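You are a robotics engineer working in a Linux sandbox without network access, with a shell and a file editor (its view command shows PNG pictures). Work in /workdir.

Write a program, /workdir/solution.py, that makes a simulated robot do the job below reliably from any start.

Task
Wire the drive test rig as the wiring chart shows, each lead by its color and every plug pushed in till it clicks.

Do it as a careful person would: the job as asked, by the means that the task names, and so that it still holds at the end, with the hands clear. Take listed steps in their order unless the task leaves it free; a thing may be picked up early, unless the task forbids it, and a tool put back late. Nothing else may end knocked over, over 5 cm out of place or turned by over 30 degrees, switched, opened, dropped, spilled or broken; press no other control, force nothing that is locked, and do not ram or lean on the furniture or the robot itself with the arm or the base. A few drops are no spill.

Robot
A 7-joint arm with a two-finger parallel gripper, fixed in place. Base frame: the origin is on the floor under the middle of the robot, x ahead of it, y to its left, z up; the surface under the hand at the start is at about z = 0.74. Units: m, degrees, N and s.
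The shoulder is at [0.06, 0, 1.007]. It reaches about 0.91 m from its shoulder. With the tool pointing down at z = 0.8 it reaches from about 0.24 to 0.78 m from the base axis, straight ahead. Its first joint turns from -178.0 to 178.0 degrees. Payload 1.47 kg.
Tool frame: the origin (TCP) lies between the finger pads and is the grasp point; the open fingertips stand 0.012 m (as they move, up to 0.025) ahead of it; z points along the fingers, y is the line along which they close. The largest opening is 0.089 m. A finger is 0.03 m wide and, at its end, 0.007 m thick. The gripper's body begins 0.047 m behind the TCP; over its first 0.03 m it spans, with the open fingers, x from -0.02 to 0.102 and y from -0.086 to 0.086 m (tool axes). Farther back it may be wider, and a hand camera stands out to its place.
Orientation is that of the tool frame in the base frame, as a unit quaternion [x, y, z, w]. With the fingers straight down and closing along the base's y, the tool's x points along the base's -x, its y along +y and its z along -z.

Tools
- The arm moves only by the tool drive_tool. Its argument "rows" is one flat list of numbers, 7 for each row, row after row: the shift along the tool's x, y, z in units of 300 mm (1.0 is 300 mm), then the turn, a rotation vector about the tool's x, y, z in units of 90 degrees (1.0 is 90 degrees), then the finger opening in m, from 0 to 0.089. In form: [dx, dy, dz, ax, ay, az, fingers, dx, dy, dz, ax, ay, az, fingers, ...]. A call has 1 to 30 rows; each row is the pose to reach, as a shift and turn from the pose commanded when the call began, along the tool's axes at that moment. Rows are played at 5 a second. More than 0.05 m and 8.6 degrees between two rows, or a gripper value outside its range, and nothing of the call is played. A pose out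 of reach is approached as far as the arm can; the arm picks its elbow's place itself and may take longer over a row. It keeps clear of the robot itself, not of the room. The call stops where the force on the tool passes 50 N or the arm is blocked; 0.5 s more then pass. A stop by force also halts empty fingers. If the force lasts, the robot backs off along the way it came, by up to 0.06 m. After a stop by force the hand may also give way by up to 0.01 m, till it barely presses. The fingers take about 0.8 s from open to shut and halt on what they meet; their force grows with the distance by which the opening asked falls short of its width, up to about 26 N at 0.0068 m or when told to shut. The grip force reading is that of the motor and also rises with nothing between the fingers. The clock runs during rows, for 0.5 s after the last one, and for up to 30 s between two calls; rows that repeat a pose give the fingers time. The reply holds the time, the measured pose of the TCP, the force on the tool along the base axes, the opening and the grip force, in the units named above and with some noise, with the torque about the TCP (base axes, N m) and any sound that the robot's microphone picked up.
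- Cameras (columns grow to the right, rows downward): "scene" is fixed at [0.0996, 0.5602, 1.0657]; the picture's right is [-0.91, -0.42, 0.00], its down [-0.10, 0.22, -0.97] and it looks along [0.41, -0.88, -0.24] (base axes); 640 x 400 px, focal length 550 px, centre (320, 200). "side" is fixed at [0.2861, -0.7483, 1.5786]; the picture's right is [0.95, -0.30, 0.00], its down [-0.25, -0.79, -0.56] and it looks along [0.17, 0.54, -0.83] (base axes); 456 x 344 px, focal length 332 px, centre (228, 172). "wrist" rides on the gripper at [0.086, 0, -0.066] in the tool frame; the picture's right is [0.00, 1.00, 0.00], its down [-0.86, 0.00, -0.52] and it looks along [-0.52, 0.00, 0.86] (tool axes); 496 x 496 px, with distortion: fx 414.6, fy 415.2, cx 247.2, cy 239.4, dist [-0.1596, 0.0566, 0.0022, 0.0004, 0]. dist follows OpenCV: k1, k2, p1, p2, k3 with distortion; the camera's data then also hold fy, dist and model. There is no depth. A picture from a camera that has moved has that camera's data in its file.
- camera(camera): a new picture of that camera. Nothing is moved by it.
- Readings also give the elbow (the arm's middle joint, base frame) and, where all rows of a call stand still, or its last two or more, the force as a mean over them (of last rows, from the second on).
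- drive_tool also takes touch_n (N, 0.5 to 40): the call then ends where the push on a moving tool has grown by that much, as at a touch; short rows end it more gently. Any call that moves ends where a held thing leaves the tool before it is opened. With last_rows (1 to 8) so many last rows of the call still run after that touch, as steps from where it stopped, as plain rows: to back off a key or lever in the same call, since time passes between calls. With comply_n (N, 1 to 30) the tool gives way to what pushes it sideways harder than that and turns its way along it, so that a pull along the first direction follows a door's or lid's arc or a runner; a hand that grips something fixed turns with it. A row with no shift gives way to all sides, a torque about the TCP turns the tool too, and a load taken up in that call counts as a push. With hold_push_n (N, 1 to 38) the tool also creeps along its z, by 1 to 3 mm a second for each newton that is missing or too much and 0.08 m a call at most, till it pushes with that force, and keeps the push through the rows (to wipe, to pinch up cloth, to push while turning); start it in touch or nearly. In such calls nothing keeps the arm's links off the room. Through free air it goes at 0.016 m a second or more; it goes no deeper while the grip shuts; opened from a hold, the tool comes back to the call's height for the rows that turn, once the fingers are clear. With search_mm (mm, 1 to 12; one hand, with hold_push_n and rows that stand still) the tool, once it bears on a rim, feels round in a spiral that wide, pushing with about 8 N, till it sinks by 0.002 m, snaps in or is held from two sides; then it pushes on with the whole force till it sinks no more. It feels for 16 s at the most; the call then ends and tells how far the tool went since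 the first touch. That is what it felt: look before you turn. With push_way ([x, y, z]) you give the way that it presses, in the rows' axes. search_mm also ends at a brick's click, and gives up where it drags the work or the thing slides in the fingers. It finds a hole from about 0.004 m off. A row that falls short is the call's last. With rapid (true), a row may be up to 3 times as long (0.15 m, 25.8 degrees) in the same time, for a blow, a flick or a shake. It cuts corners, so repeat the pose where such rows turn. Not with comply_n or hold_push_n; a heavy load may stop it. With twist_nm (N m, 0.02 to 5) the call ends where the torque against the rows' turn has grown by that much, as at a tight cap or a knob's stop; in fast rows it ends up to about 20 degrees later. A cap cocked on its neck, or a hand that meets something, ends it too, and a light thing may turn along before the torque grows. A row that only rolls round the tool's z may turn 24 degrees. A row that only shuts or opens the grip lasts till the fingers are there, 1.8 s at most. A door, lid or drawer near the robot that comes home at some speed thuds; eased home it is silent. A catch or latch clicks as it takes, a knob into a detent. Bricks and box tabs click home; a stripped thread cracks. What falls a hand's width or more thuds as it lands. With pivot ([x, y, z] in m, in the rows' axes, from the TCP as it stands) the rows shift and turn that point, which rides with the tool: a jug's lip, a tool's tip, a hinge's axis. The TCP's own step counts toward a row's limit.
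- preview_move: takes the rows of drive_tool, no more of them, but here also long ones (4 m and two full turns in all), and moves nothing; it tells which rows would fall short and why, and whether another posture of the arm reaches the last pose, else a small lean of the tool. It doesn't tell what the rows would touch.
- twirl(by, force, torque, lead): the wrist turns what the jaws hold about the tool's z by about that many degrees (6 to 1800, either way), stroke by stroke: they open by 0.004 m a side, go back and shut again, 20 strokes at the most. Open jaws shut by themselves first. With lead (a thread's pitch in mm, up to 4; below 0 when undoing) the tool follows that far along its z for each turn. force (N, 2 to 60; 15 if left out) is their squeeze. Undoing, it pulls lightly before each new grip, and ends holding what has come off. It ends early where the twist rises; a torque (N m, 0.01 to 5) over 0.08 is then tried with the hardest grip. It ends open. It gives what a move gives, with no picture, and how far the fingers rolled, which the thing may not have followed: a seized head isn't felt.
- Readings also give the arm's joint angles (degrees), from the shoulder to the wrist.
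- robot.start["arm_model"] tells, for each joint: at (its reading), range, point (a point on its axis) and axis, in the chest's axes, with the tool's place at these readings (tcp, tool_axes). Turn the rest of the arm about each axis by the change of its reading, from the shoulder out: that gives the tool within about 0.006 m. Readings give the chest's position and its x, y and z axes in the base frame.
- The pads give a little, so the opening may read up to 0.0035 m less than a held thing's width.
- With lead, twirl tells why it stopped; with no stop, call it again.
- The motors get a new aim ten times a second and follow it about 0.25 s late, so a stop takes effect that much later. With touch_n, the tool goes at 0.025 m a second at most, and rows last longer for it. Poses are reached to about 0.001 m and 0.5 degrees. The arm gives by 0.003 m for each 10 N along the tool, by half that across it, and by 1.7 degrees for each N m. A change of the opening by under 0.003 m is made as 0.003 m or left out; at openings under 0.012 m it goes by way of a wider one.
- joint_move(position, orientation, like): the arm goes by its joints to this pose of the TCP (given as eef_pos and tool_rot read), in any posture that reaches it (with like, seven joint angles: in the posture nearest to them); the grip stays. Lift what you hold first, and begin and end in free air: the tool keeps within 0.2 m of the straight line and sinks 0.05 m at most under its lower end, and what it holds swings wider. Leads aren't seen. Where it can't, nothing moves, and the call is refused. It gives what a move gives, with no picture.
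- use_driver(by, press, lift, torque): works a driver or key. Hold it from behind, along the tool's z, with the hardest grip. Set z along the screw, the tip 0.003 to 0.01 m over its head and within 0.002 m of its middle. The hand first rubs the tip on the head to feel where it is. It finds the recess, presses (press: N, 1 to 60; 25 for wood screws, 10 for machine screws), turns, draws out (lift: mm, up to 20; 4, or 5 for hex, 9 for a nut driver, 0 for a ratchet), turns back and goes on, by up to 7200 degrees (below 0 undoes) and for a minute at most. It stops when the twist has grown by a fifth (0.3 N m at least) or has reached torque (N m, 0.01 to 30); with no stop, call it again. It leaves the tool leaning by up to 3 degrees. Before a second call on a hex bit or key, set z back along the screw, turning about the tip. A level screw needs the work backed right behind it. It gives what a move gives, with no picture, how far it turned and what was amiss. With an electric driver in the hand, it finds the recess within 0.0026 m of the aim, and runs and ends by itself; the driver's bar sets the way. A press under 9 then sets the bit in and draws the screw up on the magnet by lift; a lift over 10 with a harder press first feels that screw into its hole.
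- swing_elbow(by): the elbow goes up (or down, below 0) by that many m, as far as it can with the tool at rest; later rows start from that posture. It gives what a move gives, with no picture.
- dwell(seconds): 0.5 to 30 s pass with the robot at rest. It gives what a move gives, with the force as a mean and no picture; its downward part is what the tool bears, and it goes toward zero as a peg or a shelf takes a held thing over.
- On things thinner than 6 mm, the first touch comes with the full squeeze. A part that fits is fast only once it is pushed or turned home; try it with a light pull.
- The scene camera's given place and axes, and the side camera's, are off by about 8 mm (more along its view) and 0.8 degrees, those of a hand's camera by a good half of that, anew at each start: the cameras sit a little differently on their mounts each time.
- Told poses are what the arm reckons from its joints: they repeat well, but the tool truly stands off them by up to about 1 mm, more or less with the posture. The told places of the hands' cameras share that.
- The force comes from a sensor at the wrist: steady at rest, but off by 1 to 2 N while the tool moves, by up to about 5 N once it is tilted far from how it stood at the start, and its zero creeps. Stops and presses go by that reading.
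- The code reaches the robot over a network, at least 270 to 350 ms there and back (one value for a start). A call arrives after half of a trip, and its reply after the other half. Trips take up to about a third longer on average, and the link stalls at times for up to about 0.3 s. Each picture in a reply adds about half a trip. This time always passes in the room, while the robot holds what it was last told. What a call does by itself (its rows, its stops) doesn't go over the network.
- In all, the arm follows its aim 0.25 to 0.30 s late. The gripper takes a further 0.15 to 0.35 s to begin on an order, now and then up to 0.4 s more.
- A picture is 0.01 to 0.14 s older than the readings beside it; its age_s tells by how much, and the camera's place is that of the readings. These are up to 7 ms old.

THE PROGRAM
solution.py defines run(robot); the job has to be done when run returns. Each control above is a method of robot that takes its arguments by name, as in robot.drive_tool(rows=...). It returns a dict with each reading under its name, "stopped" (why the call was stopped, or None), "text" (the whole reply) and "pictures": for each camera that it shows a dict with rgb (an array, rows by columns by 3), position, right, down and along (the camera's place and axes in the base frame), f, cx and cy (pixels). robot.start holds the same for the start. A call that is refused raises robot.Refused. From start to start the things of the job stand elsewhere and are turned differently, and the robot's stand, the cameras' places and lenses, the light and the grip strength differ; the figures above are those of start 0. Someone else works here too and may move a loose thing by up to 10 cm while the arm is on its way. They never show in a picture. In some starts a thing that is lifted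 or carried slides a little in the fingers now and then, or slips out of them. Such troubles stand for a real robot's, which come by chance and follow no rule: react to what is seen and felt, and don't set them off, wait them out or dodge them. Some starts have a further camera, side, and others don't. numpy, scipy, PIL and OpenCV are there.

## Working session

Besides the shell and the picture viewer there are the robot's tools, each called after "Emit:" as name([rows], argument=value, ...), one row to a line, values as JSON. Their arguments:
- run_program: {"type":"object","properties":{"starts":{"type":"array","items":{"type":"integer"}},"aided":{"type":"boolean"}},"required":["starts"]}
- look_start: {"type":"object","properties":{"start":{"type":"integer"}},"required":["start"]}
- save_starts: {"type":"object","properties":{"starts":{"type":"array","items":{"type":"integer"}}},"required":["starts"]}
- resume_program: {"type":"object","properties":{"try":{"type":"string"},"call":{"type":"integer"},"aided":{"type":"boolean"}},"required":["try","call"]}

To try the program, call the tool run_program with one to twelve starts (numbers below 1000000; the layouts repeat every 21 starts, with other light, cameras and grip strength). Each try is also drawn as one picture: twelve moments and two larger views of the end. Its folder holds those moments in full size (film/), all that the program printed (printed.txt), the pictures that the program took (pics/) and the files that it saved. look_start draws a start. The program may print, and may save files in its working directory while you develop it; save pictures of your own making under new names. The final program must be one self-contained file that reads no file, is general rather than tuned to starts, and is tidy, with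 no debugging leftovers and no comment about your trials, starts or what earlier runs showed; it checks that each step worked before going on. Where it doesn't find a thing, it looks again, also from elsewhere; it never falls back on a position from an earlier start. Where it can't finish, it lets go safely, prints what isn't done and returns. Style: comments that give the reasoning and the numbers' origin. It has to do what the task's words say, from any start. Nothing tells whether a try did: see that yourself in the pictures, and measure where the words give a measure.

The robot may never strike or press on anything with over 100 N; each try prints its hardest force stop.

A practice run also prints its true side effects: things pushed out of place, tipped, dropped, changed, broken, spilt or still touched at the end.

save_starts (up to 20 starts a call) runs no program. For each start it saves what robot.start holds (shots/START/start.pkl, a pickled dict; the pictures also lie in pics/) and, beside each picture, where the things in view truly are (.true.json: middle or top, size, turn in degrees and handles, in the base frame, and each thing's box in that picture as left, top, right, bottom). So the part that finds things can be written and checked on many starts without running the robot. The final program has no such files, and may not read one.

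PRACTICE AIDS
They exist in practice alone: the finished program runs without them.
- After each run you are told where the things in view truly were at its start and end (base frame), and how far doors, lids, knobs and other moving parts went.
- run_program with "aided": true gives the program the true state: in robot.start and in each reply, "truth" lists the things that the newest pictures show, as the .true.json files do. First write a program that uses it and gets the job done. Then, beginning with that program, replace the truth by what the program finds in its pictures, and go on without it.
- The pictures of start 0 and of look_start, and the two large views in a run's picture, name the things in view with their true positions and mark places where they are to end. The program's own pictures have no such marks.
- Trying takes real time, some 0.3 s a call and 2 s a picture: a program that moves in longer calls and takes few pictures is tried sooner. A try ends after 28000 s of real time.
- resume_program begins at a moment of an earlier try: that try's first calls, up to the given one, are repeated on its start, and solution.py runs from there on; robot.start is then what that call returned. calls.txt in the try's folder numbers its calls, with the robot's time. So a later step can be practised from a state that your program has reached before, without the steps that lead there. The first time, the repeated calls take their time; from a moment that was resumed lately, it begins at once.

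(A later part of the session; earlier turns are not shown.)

```bash
cd /workdir && cat src/6_leads.py
```

```text
# ---------------------------------------------------------------------------------------------
# Where the cables run
# ---------------------------------------------------------------------------------------------

LINK = 6 * MM       # a cable is kept as points this far apart, from its plug's boot on


def seated_at(socket):
    return Pose(socket_mouth(socket) - [BODY[0] / 2, 0, 0], np.eye(3))


def half_length(colour):
    """From a boot to the lead's middle; the leads are cut to suit the span they bridge."""
    left, right = CHART[colour]
    return (126 + 0.31 * (SOCKETS[right] - SOCKETS[left])) * MM


def sag(height, arc):
    """A cable's height along its length: its stiffness carries it 12 cm before it lies."""
    return CABLE / 2 + (height - CABLE / 2) * np.interp(arc / MM, [0, 20, 45, 95, 125],
                                                        [1, 0.92, 0.7, 0.25, 0])


def in_socket(sights, socket):
    """How clearly a plug of the right colour sits in a socket, from 0 to 1.

    The body's top and the cable's start both have to show, from every side that they are
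    seen from: a module or a plug lying below may pass for them in one picture.
    """
    top, stub = (seated_at(socket)(grid(xs * MM, np.arange(-4, 4.1) * MM, z))
                 for xs, z in [(np.arange(-10, 6, 2), BODY[2] / 2), (np.arange(-38, -20, 2), -MM)])
    return min((sight.view.sample(sight.colours[COLOUR_OF[socket]], part).max(1).mean()
                for sight, part in product(sights, (top, stub))
                if sight.view.sample(sight.unhidden, part).min() > 0.99), default=1)


def trace(sights, plug):
    """The points of a plug's cable up to the lead's middle.

    Many gently bent paths are grown side by side, and those that keep to the lead's colour
    survive.  Other colours count as neither, so a path runs on under a crossing cable.
    """
    images = [(sight.view, sight.shares[plug.colour] - 0.4 * sight.bench) for sight in sights
              if sight.view.shows(plug.pose.at)]
    bends = np.array([0, 4, -4, 10, -10, 18, -18, 28, -28])
    paths = plug.pose([[[-BODY[0] / 2 - BOOT, 0, 0]]])
    headings, scores = np.array([plug.pose.yaw + 180]), np.zeros(1)
    for arc in np.arange(LINK, half_length(plug.colour), LINK):
        parents = np.repeat(np.arange(len(paths)), len(bends))
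        headings = (headings[:, None] + bends).ravel()
        scores = (scores[:, None] - (bends / 30) ** 2).ravel()
        last = paths[parents, -1]
        ends = last + LINK * np.c_[np.cos(np.radians(headings)), np.sin(np.radians(headings)),
                                   0 * headings]
        ends[:, 2] = sag(plug.pose.at[2], arc)
        probes = np.stack([ends, (ends + last) / 2])
        scores += np.max([np.where(view.shows(probes), view.sample(image, probes), -0.4)
                          for view, image in images], axis=0).mean(0)
        ranked = np.argsort(-scores)
        states = np.c_[ends[ranked, :2] / (1.5 * MM), headings[ranked] / 8].round()
        kept = ranked[np.sort(np.unique(states, axis=0, return_index=True)[1])[:300]]
        paths = np.concatenate([paths[parents[kept]], ends[kept, None]], axis=1)
        headings, scores = headings[kept], scores[kept]
    return paths[0]


def strand(socket, middle=None):
    """A plug as it will sit in a socket, its cable curving toward the lead's middle.

    Unless told, the middle is where it comes to lie once both plugs are in.
    """
    colour, pose = COLOUR_OF[socket], seated_at(socket)
    length, boot = half_length(colour), pose([-BODY[0] / 2 - BOOT, 0, 0])
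    if middle is None:
        aside = np.mean([socket_mouth(name)[1] for name in CHART[colour]]) - boot[1]
        middle = boot + [-np.sqrt(length ** 2 - aside ** 2), aside, 0]
    chord = (middle - boot) * [1, 1, 0]
    chord *= 0.95 * length / np.linalg.norm(chord)
    controls = [boot, boot - [60 * MM, 0, 0], boot + chord * [1, 0.75, 0], boot + chord]
    t = np.linspace(0, 1, int(length / LINK) + 1)[:, None]
    cable = sum(weight * t ** i * (1 - t) ** (3 - i) * control
                for i, (weight, control) in enumerate(zip((1, 3, 3, 1), controls)))
    cable[:, 2] = sag(SOCKET_Z, t[:, 0] * length)
    return Plug(colour, pose, socket=socket, cable=cable)


# ---------------------------------------------------------------------------------------------
# Room for the fingers
# ---------------------------------------------------------------------------------------------

AJAR = 0.026        # 4.5 mm to each side of a plug, and clear of one in the next socket
NIP = 0.016         # 6 mm to each side of a cable
BLOCKED = 3.0       # hindrance at which the fingers do not go in

# Ways to hold a plug: the hand's lean, the fingertips' height over the bench, and a cost for
# the smaller hold.  Leaning keeps the hand off the rig; high tips stay over a lying cable.
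HOLD_COSTS = {(0, 2 * MM): 0.0, (0, 5 * MM): 0.1, (10, 2 * MM): 0.1, (10, 5 * MM): 0.25,
              (20, 2 * MM): 0.3, (30, 2 * MM): 1.0}

# Where the fingers may come down before they slide to a plug, in mm along its axes: on it,
# beside it and just high enough to pass over it, or astride its nose or its cable.
SLIDES = np.array([(0, 0, 0)] + [(0, y, 12.5) for y in (12, -12, 24, -24, 36, -36, 48, -48)]
                  + [(x, 0, 0) for x in (15, -15, 30, -30)]) * MM


@dataclass(frozen=True, eq=False)
class Grab:
    """A way for the fingers to a plug or its cable."""
    tool: Pose                  # where they shut
    opening: float
    slide: np.ndarray           # from there to where they come down
    cost: float
    hold: tuple = None          # of a plug, one of HOLD_COSTS
    drag: np.ndarray = None     # of a cable, once it is pinched

    @property
    def stops(self):
        landing = self.tool.shifted(*self.slide)
        return [landing, landing.shifted(*-self.slide[:2]), self.tool]


def backed(tool, height):
    """The tool drawn back along its fingers until the TCP is at least that high."""
    return tool.shifted(*tool.axes[:, 2] * max(0.0, height - tool.at[2]) / tool.axes[2, 2])


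def fingers_at(pose, ahead, lean, clearance):
    """The tool's pose with the pads' front corners `ahead` of a pose, astride its x axis, and
    their rear corners `clearance` over the bench."""
    front, rear = box((-15 * MM, 15 * MM), (0,), (fingertip(BODY[1]),)) @ hand_axes(0, lean).T
    at = pose.at + turn(pose.yaw) @ [ahead - front[0], 0, 0]
    return Pose(np.r_[at[:2], clearance - rear[2]], hand_axes(pose.yaw, lean))


def beside(plug, others, reach):
    """Whether one of the others' cables passes within reach of a plug's body."""
    return any((abs(plug.pose.inverse(other.cable)[:, :2]) < BODY[:2] / 2 + reach).all(1).any()
               for other in others)


def intrusion(points, opening):
    """How deep points of the tool frame lie in or between the pads, and in the whole hand.

    Each part counts from its lower end upward, as the hand comes in along its fingers.  The
    sizes, in mm, were measured in pictures of the scene camera.
    """
    x, y, z = np.moveaxis(points, -1, 0) / MM
    up, inner = fingertip(opening) / MM - z, opening / MM / 2
    linkage = np.interp(up, [38, 42, 52, 68], [inner + 13, inner + 17, inner + 19, 62])
    # Pads, their linkage, body and camera: middle along x, half depth, half width, lower end.
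    depths = [np.minimum(np.minimum(depth - abs(x - middle), width - abs(y)), up - foot) * MM
              for middle, depth, width, foot in [(0, 15.5, inner + 6.5, 0), (0, 8, linkage, 6),
                                                 (2.5, 25, 50, 66), (85, 18, 16, 78)]]
    return depths[0], np.maximum.reduce(depths)


class Clutter:
    """What stands, lies and hangs round a plug."""

    def __init__(self, plug, plugs, reach=0.08):
        ys = plug.pose.at[1] + np.arange(-reach - 0.02, reach + 0.02, 4 * MM)
        front = [(BOARD_EDGE, 12 * MM), (0, SOCKET_Z), (0, 0.06), (0, MODULE_TOP),
                 (20 * MM, MODULE_TOP + 20 * MM)]
        outline = np.vstack([box(np.linspace(-13, 13, 5), (-8.5, 0, 8.5), (6.5,)),
                             box((-22, -18, 18, 22), (-4, 4), (3,))]) * MM
        firm = [box((x,), ys, (z,)) for x, z in front]
        loose, cables, leverage = [np.ones((1, 3))], [np.ones((1, 3))], [[1]]       # never empty
        for other in plugs:
            if other is plug or not beside(plug, [other], reach):
                continue
            cable = other.cable + [0, 0, CABLE / 2]         # its upper side
            (firm if other.socket else loose).append(other.pose(outline))
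            if other.socket:
                # A light push on its first 12 mm is enough to lever a seated plug out.  And
                # wired after the loose plug came to lie here, the cable runs over that.
                firm.append(cable[:3])
                over = (abs(plug.pose.inverse(cable)[:, :2]) < BODY[:2] / 2 + CABLE).all(1)
                cable[over, 2] = np.maximum(cable[over, 2], BODY[2] + CABLE)
            cables.append(cable)
            arcs = np.arange(1, len(cable) + 1) * LINK
            leverage.append(arcs if other.socket else np.ones(len(cable)))
        self.firm, self.loose, self.cables = np.vstack(firm), np.vstack(loose), np.vstack(cables)
        self.leverage = np.concatenate(leverage)

    def hindrance(self, tool, opening, ways, shutting):
        """The cost of each of some ways of the hand: shifts from a pose, by way and stage.

        Firm things must not be touched.  A loose plug may be nudged, but not landed on.  A cable
        may be pushed aside, the farther from a seated plug the better; but one that is between
        the fingers as they shut would be carried off.
        """
        firm, cables = tool.inverse(self.firm), tool.inverse(self.cables)
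        firm = firm[np.linalg.norm(firm, axis=1) < 0.1 + np.linalg.norm(ways, axis=-1).max()]
        ahead = np.linalg.norm((ways[:, -1:] - ways)[..., :2], axis=-1, keepdims=True)
        shifts = (ways @ tool.axes)[:, :, None]
        touch = intrusion(firm - shifts, opening)[1].max((1, 2), initial=-1)
        nudge = intrusion(tool.inverse(self.loose) - shifts, opening)[1].max(2)
        landing = nudge[np.arange(len(ways)), ways[..., 2].argmin(1)]
        between, depths = intrusion(cables - shifts, opening)
        shoved = depths.clip(0) + ahead * (between > 0)
        costs = (2 * BLOCKED * ramp(touch, -4 * MM, MM) + BLOCKED * ramp(landing, -3 * MM, MM)
                 + 0.5 * ramp(nudge.max(1), -2 * MM, 2 * MM) + 5 * ahead[:, 0, 0]
                 + 2 * (shoved / self.leverage).max((1, 2)) ** 2)
        if shutting:
            caught = np.maximum(between[:, 0], np.where(shoved[:, :-1].any(1), -1, between[:, -1]))
            high = cables[:, 2] < fingertip(opening)
            costs += 2 * (high * ramp(caught, -6 * MM, 3 * MM)).max(1)
        return costs

    def grab(self, tool, opening, height):
        """The least hindered way to a pose, over a thing of that height."""
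        slides = SLIDES @ turn(tool.yaw).T
        slides[:, 2] = slides[:, 2].clip(0, height)
        left = np.r_[np.linspace(1, 0, 7), 0][:, None]      # the last stage is the dip
        costs = self.hindrance(tool, opening, slides[:, None] * np.c_[left, left, np.arange(8) < 7],
                               shutting=True)
        return Grab(tool, opening, slides[costs.argmin()], costs.min())

    def overhangs(self, point):
        """Whether a seated plug is in the way of lifting a point."""
        above = self.firm[(self.firm[:, 2] > 0.03) & (self.firm[:, 0] < BOARD_EDGE)]
        return (np.linalg.norm((above - point)[:, :2], axis=1) < 8 * MM).any()


def plug_grabs(plug, plugs, holds=tuple(HOLD_COSTS)):
    """The ways to take a plug by its sides, the least hindered first.

    The pads stay 3 mm behind the body's front, so that it goes home before they meet the rig.
    """
    clutter, grabs = Clutter(plug, plugs), []
    trapped = BLOCKED * clutter.overhangs(plug.pose([BODY[0] / 2 + 4 * MM, 0, 0]))
    for hold in holds:
        lean, clearance = hold
        grab = clutter.grab(fingers_at(plug.pose, BODY[0] / 2 - 3 * MM, lean, clearance), AJAR,
                            BODY[2] + 1.5 * MM - clearance)
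        grabs.append(replace(grab, cost=grab.cost + HOLD_COSTS[hold] + trapped, hold=hold))
    return sorted(grabs, key=lambda grab: grab.cost)


def hindrance(plug, plugs):
    """How much a plug is hindered, judged by an upright and a leaning hold."""
    return plug_grabs(plug, plugs, [(0, 5 * MM), (20, 2 * MM)])[0].cost


def tug_grabs(plug, plugs, socket):
    """The ways to pinch a plug's cable and drag it back from the rig, the best first.

    They are judged by the room for the fingers, by that for taking the plug afterward, even if
    the springy lead should push it part of the way back, and by its way to the socket.
    """
    others = [other for other in plugs if other is not plug]
    drags = box((-0.045, -0.07), np.arange(-0.06, 0.065, 0.015), (0,))
    after = [np.mean([hindrance(replace(plug, pose=plug.pose.shifted(*drag * share)), others)
                      for share in ([1, 1, 0], [0.5, 0.8, 0])])
             + 3 * np.linalg.norm(plug.pose.at + drag - socket_mouth(socket)) for drag in drags]
    ways = drags[:, None] * np.linspace(0, 1, 10)[:, None] + [0, 0, 2 * MM]
    clutter, grabs = Clutter(plug, others, reach=0.2), []
    for link, lean in product(range(2, 19, 2), (0, 12, -12)):
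        along = plug.cable[link - 2] - plug.cable[link + 2]
        yaw = wrapped(2 * np.degrees(np.arctan2(along[1], along[0]))) / 2   # either way round
        tool = fingers_at(Pose(plug.cable[link], turn(yaw)), 15 * MM, lean, MM)
        grab = clutter.grab(tool, NIP, 2 * CABLE)
        costs = clutter.hindrance(tool, CABLE, ways, shutting=False) + after
        if grab.cost < BLOCKED:     # the nearer the pinch, the better the plug follows
            grabs += [replace(grab, cost=grab.cost + costs[i] + 0.03 * (link + abs(lean)), drag=drags[i])
                      for i in np.argsort(costs)[:3]]
    return sorted(grabs, key=lambda grab: grab.cost)


# ---------------------------------------------------------------------------------------------
# The order of work
# ---------------------------------------------------------------------------------------------

def harm(colour, plug, plugs):
    """What wiring a lead does to a loose plug of another: it may hang its cable over the plug,
    or drag it along with the part that sweeps over the bench."""
    strands = [strand(socket) for socket in CHART[colour]]
    if not beside(plug, strands + [end for end in plugs if end.colour == colour], 0.12):
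        return 0.0
    hung = np.mean([hindrance(replace(plug, pose=plug.pose.shifted(y=y)), strands)
                    for y in (-6 * MM, 0, 6 * MM)]) - hindrance(plug, [])
    swept = np.vstack([end.cable[10:] for end in plugs if end.colour == colour]
                      + [end.cable[end.cable[:, 2] < BODY[2]] for end in strands])
    hull = cv2.convexHull(swept[:, :2].astype(np.float32))
    inside = cv2.pointPolygonTest(hull, tuple(plug.pose.at[:2].tolist()), True)
    gap = min(np.linalg.norm((end.cable - plug.pose.at)[:, :2], axis=1).min() for end in strands)
    return max(0.0, hung) + 0.3 * ramp(gap, 0.05, 0.02) + ramp(inside, -15 * MM, 5 * MM)


def buried(plug, other, sights):
    """How badly another plug's cable lies on top of this plug or its cable, from 0 to 1.

    Near the plug, the upper cable would be lifted with it; near the middle it just slides off.
    """
    top = plug.pose(box(np.arange(12, -24, -6) * MM, (-5 * MM, 0, 5 * MM), (BODY[2] / 2,)))
    points = np.vstack([top, plug.cable])
    weights = np.r_[np.ones(len(top)), np.linspace(0.6, 0.1, len(plug.cable))]
    gaps = np.linalg.norm(points[:, None, :2] - other.cable[:, :2], axis=-1).min(1)
    upper = np.mean([sight.view.sample(sight.shares[other.colour] - sight.shares[plug.colour],
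                                       points[None])[0] for sight in sights
                     if sight.view.shows(plug.pose.at)], axis=0)
    return (weights * (gaps < LINK) * ramp(upper, 0.1, 0.4)).max()


def plan_order(plugs, sights):
    """The order of the unfinished leads in which they get least into each other's way."""
    loose = [plug for plug in plugs if not plug.socket]
    colours = [colour for colour in CHART if any(plug.colour == colour for plug in loose)]
    costs = {pair: 0.0 for pair in permutations(colours, 2)}      # of one going before the other
    for (first, later), plug in product(costs, loose):
        if plug.colour == later:        # at worst it has to be tugged free
            costs[first, later] += min(harm(first, plug, plugs), 1.4)
        elif plug.colour == first:
            ends = [end for end in plugs if end.colour == later]
            costs[first, later] += (hindrance(plug, ends) - hindrance(plug, [])
                                    + 3 * max(buried(plug, end, sights) for end in ends))
    note("costs", {f"{a[:3]}<{b[:3]}": round(float(c), 1) for (a, b), c in costs.items() if c > 0.15})
    return min(permutations(colours),
               key=lambda order: sum(costs[pair] for pair in combinations(order, 2)))


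def free_spot(plug, others):
    """The best place to lay a plug down, a little back from where it is held."""
    spots = [replace(plug, pose=lying_at(at, np.clip(plug.pose.yaw, -45, 45)))
             for at in box(np.minimum(plug.pose.at[0], [-0.06, -0.09]),
                           plug.pose.at[1] + np.arange(-0.04, 0.045, 0.01), (0,))]
    return min(spots, key=lambda spot: hindrance(spot, others) + beside(spot, others, CABLE)
               + 5 * np.linalg.norm(spot.pose.at - plug.pose.at)).pose
```

```bash
cd /workdir && cat src/2_view.py src/3_rig.py src/4_plugs.py
```

```text
# ---------------------------------------------------------------------------------------------
# Pictures
# ---------------------------------------------------------------------------------------------

class View:
    """A picture with its camera, placed in a frame of choice."""

    def __init__(self, picture, frame=IDENTITY, mount_error=np.zeros(6)):
        self.picture = picture
        self.rgb = np.ascontiguousarray(picture["rgb"][..., :3], np.uint8)
        axes = np.array([picture[key] for key in ("right", "down", "along")], float).T
        told = Pose(np.array(picture["position"], float), Rotation.from_matrix(axes).as_matrix())
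        self.pose = frame.inverse @ told.stepped(mount_error)
        self.focal = np.array([picture["f"], picture.get("fy", picture["f"])], float)
        self.centre = np.array([picture["cx"], picture["cy"]], float)
        self.dist = np.array(picture.get("dist", np.zeros(5)), float)

    def project(self, points):
        """Pixels of points; those behind or far beside the camera land outside the picture."""
        local = self.pose.inverse(points)
        depth = np.maximum(local[..., 2], 1e-4)
        x, y = (np.clip(local[..., i] / depth, -1.5, 1.5) for i in (0, 1))
        k1, k2, p1, p2, k3 = self.dist
        r2 = x * x + y * y
        gain = 1 + r2 * (k1 + r2 * (k2 + r2 * k3))
        bent = np.stack([x * gain + 2 * p1 * x * y + p2 * (r2 + 2 * x * x),
                         y * gain + p1 * (r2 + 2 * y * y) + 2 * p2 * x * y], -1)
        return bent * self.focal + self.centre

    def rays(self):
        """Each pixel's line of sight."""
        rows, columns = self.rgb.shape[:2]
        bent = (np.dstack(np.meshgrid(np.arange(columns), np.arange(rows))) - self.centre) / self.focal
        straight = bent
        for _ in range(4):
            r2 = (straight ** 2).sum(-1, keepdims=True)
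            straight = bent / (1 + r2 * (self.dist[0] + r2 * self.dist[1]))
        return np.dstack([straight, np.ones((rows, columns))]) @ self.pose.axes.T

    def shows(self, points, margin=0):
        pixels = self.project(points)
        size = np.array(self.rgb.shape[1::-1])
        return ((pixels >= margin) & (pixels <= size - 1 - margin)).all(-1)

    def sample(self, image, points):
        """The image's values at a 2-D array of points, zero outside of it."""
        return sample(image, self.project(points))


def sample(image, pixels):
    pixels = pixels.astype(np.float32)
    return cv2.remap(image, pixels[..., 0], pixels[..., 1], cv2.INTER_LINEAR)


def grid(xs, ys, z):
    """Points of a level plane, x along the rows' index and y along the columns'."""
    return np.stack(np.broadcast_arrays(xs[:, None], ys[None, :], z), -1)


# ---------------------------------------------------------------------------------------------
# Finding the rig
# ---------------------------------------------------------------------------------------------

def locate_rig(pictures):
    """The rig's frame to a centimetre or two, from the row of coloured modules, or None.

    Each picture is laid onto the level of the modules' tops and of their fronts, and the
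    row is slid and turned over these maps to where most of it meets its own hue.
    """
    cell, border = 8 * MM, 100
    xs = np.arange(-border, border + 125) * cell            # origins 0 to 1 m ahead
    ys = np.arange(-border - 100, border + 100) * cell      # and 0.8 m to either side
    coloured = [module for module in MODULES if module[0] is not None]
    levels = [MODULE_TOP, 20 * MM]
    maps = np.zeros((len(coloured), len(levels), len(xs), len(ys)), np.float32)
    for picture in pictures:
        view = View(picture)
        hue, saturation, value = cv2.split(
            cv2.cvtColor(view.rgb.astype(np.float32), cv2.COLOR_RGB2HSV))
        vivid = ramp(saturation, 0.35, 0.55) * (value > 25)
        weight = 1.0 if "dist" in picture else 0.4      # the hand camera is nearer and truer
        for j, height in enumerate(levels):
            pixels = view.project(grid(xs, ys, BENCH_Z + height))
            for i, module in enumerate(coloured):
                match = vivid * ramp(abs(wrapped(hue - module[0])), 22, 12)
                maps[i, j] += weight * sample(match.astype(np.float32), pixels)

    best = (0.0, None, None)
    for yaw in np.arange(-80, 80, 1.0):
        found = np.zeros((len(coloured), 125, 200), np.float32)
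        for i, (_, left, right, depth) in enumerate(coloured):
            # Level, mm behind the front and weight: the hue has to reach to the top's far
            # end and to the front's foot, and to stop there.
            spots = [(0, 8, 1), (0, depth - 8, 1), (1, 0, 1), (0, depth + 12, -1), (1, -16, -1)]
            for (j, x, weight), y in product(spots, -np.linspace(left + 5, right - 5, 5)):
                row, column, _ = np.rint(turn(yaw) @ [x, y, 0] * MM / cell + border).astype(int)
                found[i] += weight / 15 * maps[i, j, row:row + 125, column:column + 200]
        score = np.sqrt(found.clip(0)).sum(0)       # the root favours places where all fit
        row, column = np.unravel_index(score.argmax(), score.shape)
        if score[row, column] > best[0]:
            origin = np.array([xs[border + row], ys[border + column], BENCH_Z])
            best = (score[row, column], Pose(origin, turn(yaw)), found[:, row, column])
    return best[1] if best[1] is not None and (best[2] > 0.15).sum() >= 4 else None


def find_socket(view, name, reach):
    """Where a free socket shows on the rig's front, within reach of its place, or None.

    A socket is a dark hole with a thin bright rim.  The front is redrawn flat on, where the
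    rim has its true size and can be matched with a drawing of it.
    """
    kind, cell = KINDS[COLOUR_OF[name]], 0.25
    half = np.array(kind.rim) / 2

    def mesh(margin):
        wide, high = np.ceil((half + margin) / cell)
        return np.meshgrid(np.arange(-wide, wide + 1) * cell, np.arange(-high, high + 1) * cell)

    y, z = mesh(1.5)
    outside = np.hypot(y, z) - half[0] if kind.round else np.maximum(abs(y) - half[0],
                                                                     abs(z) - half[1])
    front = 0.1 if name == "BATTERY OUT" else 0.6       # how bright the module is beside the rim
    drawing = np.exp(-outside ** 2 / 0.3) * (1 - front / 2) + front * ramp(outside, -0.5, 0.5)
    y, z = mesh(1.5 + reach / MM)
    patch = view.sample(view.rgb, socket_mouth(name) + np.stack([0 * y, y, z], -1) * MM)
    lightness = patch.min(-1).astype(np.float32) + patch.max(-1)
    score = cv2.matchTemplate(lightness, drawing.astype(np.float32), cv2.TM_CCOEFF_NORMED)
    row, column = np.unravel_index(score.argmax(), score.shape)
    if score[row, column] < 0.62 or not (0 < row < len(score) - 1
                                         and 0 < column < score.shape[1] - 1):
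        return None

    def summit(line, i):
        before, top, after = line[i - 1:i + 2]
        return i + (before - after) / (2 * (before - 2 * top + after) - 1e-9) - len(line) // 2

    offset = np.array([0, summit(score[row], column), summit(score[:, column], row)])
    return socket_mouth(name) + offset * cell * MM


def calibrate(pictures, rig, mount_error, reaches, centred=()):
    """Fit the rig's frame and the hand camera's mounting error to the sockets in pictures.

    Seen with the hand turned and leaning in different ways, the two can be told apart, though
    poorly sideways.  That is settled by plugs held in the middle of the fingers: `centred`
    lists a picture, such a plug's place in the base frame and the column where it showed.
    Each round looks for the sockets within a shorter reach of where the last one put them.
    Returns both, and for each picture the number of sockets that agree with the fit.
    """
    spread = np.r_[[5 * MM] * 3, [0.5] * 3]     # of the mounting error, as given with the task
    agreeing = np.zeros(len(pictures), int)
    for reach in reaches:
        sightings = []
        for picture in pictures:
            view = View(picture, rig, mount_error)
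            places = {name: find_socket(view, name, reach) for name in SOCKETS
                      if view.shows(socket_mouth(name), margin=30)
                      and np.linalg.norm(socket_mouth(name) - view.pose.at) < 0.3}
            names = [name for name in places if places[name] is not None]
            sightings.append((np.reshape([socket_mouth(name) for name in names], (-1, 3)),
                              view.project(np.reshape([places[name] for name in names], (-1, 3)))))
        if sum(len(mouths) for mouths, _ in sightings) < 3:
            break

        def unpack(x, rig=rig):
            return rig.stepped([*x[:3], 0, 0, x[3]]), x[4:]

        def misses(x):
            return [View(picture, *unpack(x)).project(mouths) - pixels
                    for picture, (mouths, pixels) in zip(pictures, sightings)]

        def residuals(x):
            # A rim's middle is measured to 0.3 px, but the arm's own error shifts all of a
            # picture's rims alike by about 1 px.  A held plug's middle is measured to 0.5 px.
            rims = [np.vstack([(miss - miss.mean(0)) / 0.3, miss.mean(0)])
                    for miss in misses(x) if len(miss)]
            columns = [View(picture, IDENTITY, x[4:]).project(point)[0] - column
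                       for picture, point, column in centred]
            return np.r_[np.vstack(rims).ravel(), np.divide(columns, 0.5), x[4:] / spread,
                         (rig.at[2] + x[2] - BENCH_Z) / (0.5 * MM)]

        fit = least_squares(residuals, np.r_[np.zeros(4), mount_error], loss="soft_l1",
                            x_scale=np.r_[[5 * MM] * 3, 1, spread])
        agreeing = np.array([(np.linalg.norm(miss, axis=1) < 2).sum() for miss in misses(fit.x)])
        rig, mount_error = unpack(fit.x)
    return rig, mount_error, agreeing


# ---------------------------------------------------------------------------------------------
# Finding plugs
# ---------------------------------------------------------------------------------------------

# Hue and how far it may stray, once the picture is balanced on the grey bench.
HUES = {"red": (1, 13), "orange": (27, 13), "yellow": (54, 14), "green": (122, 30),
        "blue": (220, 22)}
BOARD_EDGE = -5 * MM        # the modules' board stands out before their front
BENCH = (-0.33, -0.775, 0.19)       # its near and right edges, and where other things begin
SHOWING = 0.7               # least share of a plug that stands for the whole


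def box(xs, ys, zs):
    return np.array([[x, y, z] for x in xs for y in ys for z in zs], float)


def fingertip(opening):
    """How far the fingertips stand ahead of the TCP; they swing on an arc as they shut."""
    return np.interp(opening, [0, 0.017, 0.03, 0.05, 0.089], [24.3, 25.3, 24.9, 23.1, 12.3]) * MM


def finger_shapes(opening):
    """Convex parts of both fingers, as points in the tool frame."""
    inner, tip = opening / 2 / MM, fingertip(opening) / MM
    pad = box((-15, 15), (inner, inner + 7), (tip, tip - 50))
    knuckle = box((-15, 15), (inner, inner + 14), (tip - 17, tip - 50))
    link = np.vstack([box((-15, 15), (inner + 2, inner + 24), (tip - 40,)),
                      box((-20, 20), (15, 75), (-50,))])
    return [part * [MM, side * MM, MM] for part in (pad, knuckle, link) for side in (1, -1)]


class Sight:
    """A view of the bench, sorted pixel by pixel into the leads' colours and bare bench.

    What is neither (the rig, the fingers, other things) speaks neither for a plug nor against.
    """

    def __init__(self, view, tool, opening):
        self.view = view
        rgb = cv2.GaussianBlur(view.rgb.astype(np.float32), (0, 0), 0.7)
        self.logarithm = np.log(rgb + 25)       # edges count alike in light and in shade
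        fingers = np.zeros(rgb.shape[:2], np.uint8)
        for part in finger_shapes(opening):
            outline = cv2.convexHull(view.project(tool(part)).astype(np.float32))
            cv2.fillConvexPoly(fingers, np.rint(outline).astype(np.int32), 1)
        self.unhidden = 1 - cv2.dilate(fingers, np.ones((5, 5))).astype(np.float32)
        rays = view.rays()
        landing = view.pose.at[0] + rays[..., 0] * view.pose.at[2] / np.maximum(-rays[..., 2], 1e-3)
        self.usable = usable = self.unhidden * (landing < BOARD_EDGE)

        _, saturation, value = cv2.split(cv2.cvtColor(rgb, cv2.COLOR_RGB2HSV))
        grey = (usable > 0) & (saturation < 0.3) & (value > 40)
        cast = np.median(rgb[grey], axis=0) if grey.any() else np.full(3, 128, np.float32)
        rgb *= cast.mean() / cast
        hue, saturation, value = cv2.split(cv2.cvtColor(rgb, cv2.COLOR_RGB2HSV))
        window = 0.07 / view.pose.at[2] * view.focal[0]     # 7 cm: a plug is the lesser part
        lightness = value / local_median(np.where(grey, value, np.nan), window, cast.mean())
        vivid = ramp(saturation, 0.2, 0.6) * ramp(lightness, 0.3, 0.5)
        shares = {colour: vivid * ramp(abs(wrapped(hue - middle)), stray + 3, stray - 3)
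                  for colour, (middle, stray) in HUES.items()}
        shares["white"] = ramp(lightness, 1.05, 1.35) * ramp(saturation, 0.3, 0.15)
        shares["black"] = ramp(lightness, 0.65, 0.35) * (1 - vivid)
        self.colours = shares       # these take in the rig, too
        self.shares = {colour: share * usable for colour, share in shares.items()}
        self.bench = np.clip(1 - vivid - shares["white"] - shares["black"], 0, 1) * usable


def local_median(image, window, default):
    """Median of the finite values in a window round each pixel, taken from 15 x 15 of them."""
    step = max(1, int(window / 15))
    thinned = image[::step, ::step]
    windows = sliding_window_view(np.pad(thinned, 7, constant_values=np.nan), (15, 15))
    ranked = np.sort(windows.reshape(*thinned.shape, -1))
    count = np.isfinite(ranked).sum(-1)
    median = np.take_along_axis(ranked, count[..., None] // 2, -1)[..., 0]
    median[count < 10] = default
    return cv2.resize(median, image.shape[::-1], interpolation=cv2.INTER_LINEAR)


@dataclass(frozen=True, eq=False)
class Plug:
    colour: str
    pose: Pose                  # of the body's middle, x toward the nose
    match: float = 0.0          # 1 where the picture shows just its outline
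    socket: str = None          # where it is seated
    cable: np.ndarray = None    # points from the boot to the lead's middle

    def shapes(self):
        """Points of its convex parts: body, boot, nose and the first bit of cable."""
        kind, front = KINDS[self.colour], BODY[0] / 2
        angles = np.radians(np.arange(0, 360, 30))

        def rod(*rings):
            return np.vstack([np.c_[0 * angles + x, np.cos(angles) * width / 2,
                                    np.sin(angles) * width / 2] for x, width in rings])

        length, width, height = np.array(kind.nose) * MM
        nose = (rod((front, width), (front + length, width)) if kind.round else
                box((front, front + length), (width / 2, -width / 2), (height / 2, -height / 2)))
        end = -front - BOOT
        return [self.pose(points) for points in (
            box(*np.outer(BODY / 2 - 0.3 * MM, [1, -1])), rod((-front, 8.4 * MM), (end, 6 * MM)),
            nose, rod((end, CABLE), (end - 12 * MM, CABLE)))]

    def distances(self, eye, points):
        """For each part, how far points of a level plane lie outside its outline from the eye."""
        distances = []
        for shape in self.shapes():
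            rays = shape - eye
            cast = rays[:, :2] * ((points[0, 0, 2] - eye[2]) / rays[:, 2:]) + eye[:2]
            hull = cast[cv2.convexHull(cast.astype(np.float32), returnPoints=False)[:, 0]]
            edges = np.roll(hull, -1, axis=0) - hull
            normals = edges[:, ::-1] * [1, -1] / np.linalg.norm(edges, axis=1, keepdims=True)
            beyond = normals @ points[..., :2].reshape(-1, 2).T - (hull * normals).sum(1)[:, None]
            distances.append(beyond.max(0).reshape(points.shape[:2]))
        return distances

    def template(self, eye, points):
        """+1 where it shows its colour, -1 in a ring round it and 0 where either may be."""
        body, boot, nose, cable = self.distances(eye, points)
        solid = np.minimum(body, boot)
        if not KINDS[self.colour].metal:
            solid = np.minimum(solid, nose)
        ring = (solid > MM) & (solid < 6 * MM) & (nose > MM) & (cable > 3 * MM)
        template = np.where((solid < 0) | (cable < 0), 1, -1 * ring).astype(np.float32)
        return template / abs(template).sum()

    def edges(self, eye):
        """Points, a millimetre apart, and directions of the edges that show from the eye."""
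        kind, eye = KINDS[self.colour], self.pose.inverse(eye)
        half, nose = BODY / 2 - 0.4 * MM, np.array(kind.nose) * MM / 2      # rounded edges
        lines = []
        for middle, size in [(np.zeros(3), half)] + [([BODY[0] / 2 + nose[0], 0, 0], nose)] * (
                not kind.round):
            for axis in range(3):
                for corner in box(*[(0,) if i == axis else (1, -1) for i in range(3)]):
                    if ((eye - middle) * corner > size).any():      # a face of it is turned to us
                        lines.append((middle + corner * size, np.eye(3)[axis] * (size[axis] - MM)))
        aside = np.cross(eye, [1, 0, 0]) / np.linalg.norm(eye[1:])
        for side in (aside, -aside):        # the boot's two flanks
            lines.append((side * 3.5 * MM - [BODY[0] / 2 + 0.6 * BOOT, 0, 0],
                          side * 0.45 * MM + [3.8 * MM, 0, 0]))
        points, directions = [], []
        for middle, reach in lines:
            count = int(2 * np.linalg.norm(reach) / MM) + 1
            points += [middle + share * reach for share in np.linspace(-1, 1, count)]
            directions += [reach / np.linalg.norm(reach)] * count
        points, directions = np.array(points), np.array(directions)
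        # The body hides a point if the way from it to the eye runs through the body.
        crossings = (np.array([-1, 1])[:, None, None] * (half - 0.3 * MM) - points) / (eye - points)
        hidden = np.maximum(crossings.min(0).max(-1), 0) < crossings.max(0).min(-1)
        return points[~hidden], directions[~hidden]


def lying_at(xy, yaw):
    return Pose(np.array([*xy[:2], BODY[2] / 2]), turn(yaw))


def match_plug(sight, colour, point, yaws=range(-180, 180, 10)):
    """The best of some headings, and of the places within 12 mm of a point, for a lying plug.

    Right at the rig's foot a plug is judged by the part of it that shows against the bench.
    """
    cell, reach = 1.2 * MM, 10
    steps = np.arange(-32 - reach, 33 + reach) * cell
    points = grid(point[0] + steps, point[1] + steps, BODY[2] / 2)
    evidence = sight.view.sample(sight.shares[colour] - sight.bench, points)
    usable = sight.view.sample(sight.usable, points)
    best = Plug(colour, lying_at(point, 0))
    for yaw in yaws:
        template = Plug(colour, lying_at(point, yaw)).template(
            sight.view.pose.at, points[reach:-reach, reach:-reach])
        showing = cv2.matchTemplate(usable, abs(template), cv2.TM_CCORR)
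        scores = cv2.matchTemplate(evidence, template, cv2.TM_CCORR) / np.maximum(showing, SHOWING)
        if scores.max() > best.match:
            shift = np.array(np.unravel_index(scores.argmax(), scores.shape)) - reach
            best = Plug(colour, lying_at(point[:2] + shift * cell, yaw), scores.max())
    return best


def fit_plug(sights, plug, spread, held=False):
    """Move a plug's pose until its edges lie on those in the pictures; returns how well, too.

    `spread` is how far it may well be off, along and about its own axes.  The contrast across
    each edge point is tabled once; then clouds of poses, ever narrower, are scored on the table.
    """
    spread, random = np.asarray(spread, float), np.random.default_rng(0)
    offsets = np.arange(-40, 40.1, 0.25)        # px across an edge
    mean = np.zeros(6)
    for narrowing in (1.0, 0.3):
        here = Plug(plug.colour, plug.pose.stepped(mean * spread))
        tables, slopes = [], []
        for sight in sights:
            project = sight.view.project
            points, directions = here.edges(sight.view.pose.at)
            pixels = project(here.pose(points))
            along = project(here.pose(points + directions * MM)) - pixels
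            across = along[:, ::-1] * [1, -1] / np.linalg.norm(along, axis=1, keepdims=True)
            ladder = pixels[:, None] + across[:, None] * offsets[:, None]
            contrast = np.linalg.norm(sample(sight.logarithm, ladder + across[:, None])
                                      - sample(sight.logarithm, ladder - across[:, None]), axis=-1)
            seen = sample(np.ones_like(sight.unhidden) if held else sight.unhidden, ladder)
            tables.append(np.where(seen > 0.99, contrast / (contrast + 0.4), 0.2))
            slopes.append(np.stack([
                ((project(plug.pose.stepped((mean + 0.1 * unit) * spread)(points)) - pixels)
                 * across).sum(-1) / 0.1 for unit in np.eye(6)]))
        table, slope = np.vstack(tables), np.hstack(slopes)
        centre, cover = mean, np.eye(6) * narrowing ** 2
        for _ in range(7):
            cloud = random.multivariate_normal(centre, cover, 1200)
            rungs = np.rint((cloud - mean) @ slope / 0.25).astype(int) + len(offsets) // 2
            fits = table[np.arange(len(table)), np.clip(rungs, 0, len(offsets) - 1)].mean(1)
            best = cloud[np.argsort(0.006 * (cloud ** 2).sum(1) - fits)[:50]]
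            centre, cover = best.mean(0), 1.5 * np.cov(best.T)
        mean = centre
    return replace(plug, pose=plug.pose.stepped(mean * spread)), fits.max()


def find_plugs(sight, colour):
    """The plugs of a colour that lie on the bench in a sight, the best matched first."""
    cell = 1.5 * MM
    points = grid(np.arange(BENCH[0], 0, cell), np.arange(*BENCH[1:], cell), BODY[2] / 2)
    # A cable fills a third of a 13 mm square, a plug's body all of it.
    fill, usable = (cv2.blur(sight.view.sample(image, points), (9, 9))
                    for image in (sight.shares[colour], sight.usable))
    fill *= (abs(points - sight.view.pose.at)[..., 1] < 0.3) / np.maximum(usable, SHOWING)
    plugs = []
    for _ in range(5):
        if fill.max() < 0.6:
            break
        blob = points[np.unravel_index(cv2.blur(fill, (7, 7)).argmax(), fill.shape)]
        plug = match_plug(sight, colour, blob)
        fill[np.linalg.norm(points - blob, axis=-1) < 12 * MM] = 0
        fill[np.minimum.reduce(plug.distances(sight.view.pose.at, points)) < 3 * MM] = 0
        if plug.match > 0.4:
            plugs.append(plug)
    return sorted(plugs, key=lambda plug: -plug.match)
```

```bash
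cd /workdir && cat src/dev_tail.py build.sh st.py t_seq.py t_end.py lib.py; ls; ls runs | tail -30; nproc; free -g
```

```text
# ---- development only
import pickle as _pickle, time as _time, traceback as _tb
np.set_printoptions(precision=4, suppress=True, linewidth=200)
_log, _lines, _loud, _taps = [], [], [], []
def _show(x):
    if isinstance(x, Pose): return '<%s y%.1f p%.1f r%.1f>' % ((x.at * 1000).round(1), x.yaw, np.degrees(np.arcsin(x.axes[2, 0])), np.degrees(np.arcsin(x.axes[2, 1])))
    if isinstance(x, Plug): return '%s%s%.2f' % (x.colour, _show(x.pose), x.match)
    if isinstance(x, (list, tuple)): return '[' + ', '.join(map(_show, x)) + ']'
    if isinstance(x, dict): return '{' + ', '.join(f'{k}: {_show(v)}' for k, v in x.items()) + '}'
    if isinstance(x, float): return '%.3f' % x
    if isinstance(x, np.ndarray): return str(x.round(4 if abs(x).max() < 0.1 or x.size == 6 else 2))
    return str(x)
def _plain(x):
    if isinstance(x, Pose): return ('Pose', x.at, x.axes)
    if isinstance(x, Plug): return ('Plug', x.colour, _plain(x.pose), x.match, x.socket, x.cable)
    if isinstance(x, (list, tuple)): return [_plain(v) for v in x]
    if isinstance(x, dict): return {k: _plain(v) for k, v in x.items()}
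    if isinstance(x, Exception): return str(x)
    return x if isinstance(x, (str, int, float, np.ndarray, np.generic, type(None))) else None
def note(*a):
    _log.append(('note', a[0], _plain(a[1:]))); _lines.append(' '.join(map(_show, a)))
    if a[0].isupper(): _loud.append('#%d ' % _taps[0].n + _lines[-1][:170])
class _Tap:
    def __init__(s, robot):
        s._r = robot; s.start = robot.start; s.Refused = robot.Refused; s.n = 0
    def __getattr__(s, name):
        f = getattr(s._r, name)
        def call(**kw):
            try: r = f(**kw)
            except s.Refused as e:
                _log.append((name, kw, str(e))); note('REFUSED', name, e); raise
            s.n += 1
            if s.n > 1500: raise RuntimeError('too many calls')
            if 'pop' in str(r.get('heard')): note('POP')
            q = dict(r); q['n'] = s.n
            if r.get('pictures'):
                q['pictures'] = {c: {**p, 'rgb': cv2.imencode('.png', p['rgb'])[1]} for c, p in r['pictures'].items()}
            _log.append((name, kw, q))
            if 'eef_pos' in r:
                extra = {k: v for k, v in r.items() if k not in ('mean force','stopped','text','time_s','eef_pos','tool_rot','ft_force','ft_torque','finger_gap','grasp_force','joint angles','elbow',"joints allow a turn about the tool's z of",'chest position','chest axes','truth','pictures') and not k.startswith('stopped')}
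                _lines.append('      #%d %s t=%s p=%s F=%s gap=%s q=%s %s %s' % (s.n, name[:5], r['time_s'], r['eef_pos'], r.get('mean force', r['ft_force']), r['finger_gap'], [round(x) for x in r['joint angles']], (r['stopped'] or '')[:90], extra or ''))
            else: _lines.append('      #%d %s %s' % (s.n, name, r['text'][:200] if name != 'camera' else ''))
            return r
        return call
_run = run
def run(robot):
    tap = _Tap(robot); _taps.append(tap); t = _time.time()
    try: _run(tap)
    except Exception: note('CRASH'); print(_tb.format_exc()); _lines.append(_tb.format_exc())
    finally:
        _pickle.dump((robot.start, _log), open('log.pkl', 'wb')); open('log.txt', 'w').write('\n'.join(_lines) + '\n')
        open('loud.txt', 'w').write('\n'.join(_loud) + '\n')
        print('wall %.0f cpu %.0f calls %d' % (_time.time() - t, _time.process_time(), tap.n))
#!/bin/bash
# usage: build.sh [extra files]   -> solution.py
cat src/1_head.py src/2_view.py src/3_rig.py src/4_plugs.py src/5_arm.py src/6_leads.py src/7_job.py "$@" > solution.py
import sys,glob,re
for d in sorted(sum([glob.glob(f'runs/{a}*') for a in sys.argv[1:]],[]),key=lambda d:(d[:8],int(d.split('start')[1].split('_')[0]))):
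    try: L=[l for l in open(d+'/loud.txt').read().split('\n') if l]
    except FileNotFoundError: L=['no log']
    print('==',d,open(d+'/printed.txt').read().strip().replace('\n',' | ')[-300:])
    for l in L[:14]: print('   ',re.sub(r' +',' ',re.sub(r' p-?[\d.]+ r-?[\d.]+','',l))[:120])
    if len(L)>14: print('    ...',len(L))
# usage: t_seq.py run:start:call_from:call_to:s_centre ...   (one row each)
from lib import *
import sys
rows=[];N=6
for a in sys.argv[1:]:
    run,s,c0,c1,sc=a.split(':'); d=f'runs/{run}_start{s}'; rig,me=calib(d); sc=int(sc)
    S=[x for x in stocks(d) if int(c0)<=x['call']<=int(c1)][:N]; row=[]
    for x in S:
        im=mosaic(x['pics'],rig,me,0.01)
        for p in x['plugs']:
            if not p.socket: poly(im,p.pose(box((-.013,.013),(-.0085,.0085),(0,))[[0,1,3,2,0]]),(255,0,255))
        l=int(np.clip(130+sc-160,0,im.shape[1]-320)); im=im[20:340,l:l+320].copy()
        act=[(k,v) for k,v in x['notes'] if k.split()[0] in('connect','ASIDE','TUG')]
        cv2.putText(im,f"{s} #{x['call']} "+(' '.join([act[0][0][:3],act[0][1][0] if isinstance(act[0][1][0],str) else act[0][1][0].colour]) if act else ''),(3,312),0,0.45,(255,255,0),1)
        row.append(im)
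    rows.append(row)
W=max(map(len,rows))
cv2.imwrite('v/a.png',np.vstack([np.hstack(r+[0*r[0]]*(W-len(r))) for r in rows])[...,::-1])
# usage: t_end.py run start... : last survey of each
from lib import *
import sys
ims=[]
for s in sys.argv[2:]:
    d=glob.glob(f'runs/{sys.argv[1]}_start{s}')[0]; rig,me=calib(d); x=stocks(d)[-1]
    im=mosaic(x['pics'],rig,me,0.01)
    for p in x['plugs']:
        if not p.socket: poly(im,p.pose(box((-.013,.013),(-.0085,.0085),(0,))[[0,1,3,2,0]]),(255,0,255)); print(s,p.colour,(p.pose.at/MM).round(),round(p.pose.yaw))
    cv2.putText(im,f"{s} #{x['call']}",(3,340),0,0.6,(255,255,0),1); ims.append(im[20:360,40:900])
ims+=[0*ims[0]]*(len(ims)%2)
cv2.imwrite('v/a.png',np.vstack([np.hstack(ims[i:i+2]) for i in range(0,len(ims),2)])[...,::-1])
import numpy as np,re,pickle,json,glob
for f in ('1_head','2_view','3_rig','4_plugs','5_arm','6_leads','7_job'):
    exec(compile(open(f'/workdir/src/{f}.py').read(),f'/workdir/src/{f}.py','exec'))
from logs import load,pics
from mont import mont
np.set_printoptions(precision=3,suppress=True,linewidth=170)
def cal008(s):
    t=open(f'runs/008_start{s}/printed.txt').read()
    l=[x for x in t.split('\n') if x.startswith('fine')][0]
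    n=[float(x) for x in re.findall(r'-?\d+\.?\d*(?:e-?\d+)?',l)]
    return Pose(np.array(n[:3]),turn(n[3])),np.array(n[4:10])
def tool_of(state,rig):
    return rig.inverse @ Pose(np.array(state['eef_pos'],float),Rotation.from_quat(state['tool_rot']).as_matrix())
def sight_of(p,rig,me):
    return Sight(View(p,rig,me),tool_of(p['state'],rig),p['state']['finger_gap'])
PAL=dict(red=(255,0,0),orange=(255,140,0),yellow=(255,255,0),green=(0,200,0),blue=(0,0,255),white=(255,255,255),black=(0,0,0))
def classes(s):
    im=s.bench[...,None]*np.array([128,128,128.]); tot=s.bench.copy()
    for c,v in s.shares.items(): im+=v[...,None]*np.array(PAL[c]); tot+=v
    im+=np.clip(1-tot,0,1)[...,None]*np.array([120,0,120])
    return np.clip(im,0,255).astype(np.uint8)
def draw(im,view,plug,k=1,col=(0,255,255)):
    for sh in plug.shapes()[:3]:
        h=cv2.convexHull(((view.project(sh)+0.5)*k-0.5).astype(np.float32))
        cv2.polylines(im,[np.rint(h*16).astype(np.int32)],True,col,1,cv2.LINE_AA,4)
    u=view.project(plug.pose.at)*k
    cv2.putText(im,'%.2f'%plug.match,(int(u[0])+8,int(u[1])),0,0.45,(255,0,255),1)
def true_plugs(truth,rig):
    out=[]
    for t in truth or []:
        if t['name'].endswith('plug'):
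            c=t['name'].split()[0]; yaw=t['yaw']+90-rig.yaw
            out.append((c,rig.inverse(t['centre'])+turn(yaw)@[{'blue':-1.5,'black':0,'orange':0}.get(c,0.5)*MM,0,0],yaw))
    return out
def unplain(x):
    if isinstance(x,tuple) and x and x[0]=='Pose': return Pose(x[1],x[2])
    if isinstance(x,tuple) and x and x[0]=='Plug': return Plug(x[1],unplain(x[2]),*x[3:])
    if isinstance(x,list): return [unplain(v) for v in x]
    if isinstance(x,dict): return {k:unplain(v) for k,v in x.items()}
    return x
def notes(d,key):
    return [unplain(r) for n,k,r in load(d)[1] if n=='note' and k==key]
_cal={}
def calib(d):
    if d not in _cal: _cal[d]=notes(d,'calibrated')[-1][:2]
    return _cal[d]
def mosaic(P,rig,me,z=0.006):
    pts=grid(np.arange(0.05,-0.38,-MM),np.arange(0.13,-0.8,-MM),z)
    best=np.full(pts.shape[:2],9.); im=np.zeros(pts.shape[:2]+(3,),np.uint8)
    for p in P:
        s=sight_of(p,rig,me); v=s.view
        d=np.linalg.norm(pts-v.pose.at,axis=-1)+5*(v.sample(s.unhidden,pts)<0.99)+20*~v.shows(pts)
        k=d<best; im[k]=v.sample(v.rgb,pts)[k]; best[k]=d[k]
    for x in (0,100,200,300): cv2.line(im,(0,50+x),(12,50+x),(255,0,255))
    for n,s in SOCKETS.items(): cv2.circle(im,(int(130+s),50),4,PAL[COLOUR_OF[n]],-1)
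    return im
def px(p): 
    p=np.asarray(p)/MM; return np.stack([130-p[...,1],50-p[...,0]],-1)
def poly(im,pts,col=(255,0,255),w=1):
    cv2.polylines(im,[np.rint(px(pts)*16).astype(np.int32)],False,col,w,cv2.LINE_AA,4)
def layout(s):
    d=glob.glob(f'runs/01[01]_start{s}')[0]
    P=pics(d); rig,me=calib(d)
    return P,rig,me,[sight_of(p,rig,me) for p in P[-4:]]
def note(*a): print(*a) if VERBOSE else None
VERBOSE=False
def layout_plugs(s):
    import os
    P,rig,me,sights=layout(s); f=f'v/plugs{s}.pkl'
    if not os.path.exists(f):
        out=[]
        for c in CHART:
            found=[]
            for plug in sorted((p for sg in sights for p in find_plugs(sg,c)),key=lambda p:-p.match):
                if all(np.linalg.norm(plug.pose.at-o.pose.at)>14*MM for o in found): found.append(plug)
            out+=[(c,p.pose.at,p.pose.axes,p.match,trace(sights,p)) for p in found[:2]]
        pickle.dump(out,open(f,'wb'))
    return P,rig,me,sights,[Plug(c,Pose(a,x),m,None,t) for c,a,x,m,t in pickle.load(open(f,'rb'))]
def stocks(d):
    """[(call, four pictures, plugs, notes that follow)]"""
    start,log=load(d); out=[]; st=start; P=[]; n=0
    for name,kw,r in log:
        if name=='note':
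            if kw=='stock': out.append(dict(call=n,pics=P[-(r[1] if len(r)>1 else 4):],plugs=unplain(r)[0],notes=[],cal=unplain(r)[2:4] or calib(d)))
            elif out: out[-1]['notes'].append((kw,unplain(r)))
            continue
        if isinstance(r,dict):
            n=r['n']
            if 'eef_pos' in r: st=r
            if name=='camera':
                p=r['pictures'][kw['camera']]; p['call']=n; p['state']=st; P.append(p)
    return out
all21.pkl
base.py
base2.py
build.sh
cal0.pkl
cal1.py
cal2.py
cal3.py
cal4.py
cam.py
film.py
kin.py
lib.py
logs.py
main.py
mont.py
pics
runs
shots
solution.py
src
src_v1
src_v2
src_v3
st.py
start0
t1.py
t_all.py
t_cal.py
t_cal9.py
t_col.py
t_cov.py
t_det.py
t_end.py
t_grab.py
t_h2.py
t_hand.py
t_held.py
t_loc.py
t_mate.py
t_mos.py
t_plan.py
t_plan2.py
t_plug.py
t_push.py
t_rig.py
t_seq.py
t_stat.py
t_trace.py
t_tug.py
v
012_start0
012_start1
012_start12
012_start3
012_start4
012_start5
012_start8
012_start9
013_start0
014_start9
015_start9
016_start0
016_start12
016_start5
016_start9
017_start21
017_start22
017_start24
017_start25
017_start27
017_start29
017_start32
017_start33
017_start34
017_start37
017_start38
017_start40
018_start33
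019_start34
020_start40
2
               total        used        free      shared  buff/cache   available
Mem:               3           0           3           0           0           3
Swap:              0           0           0
```

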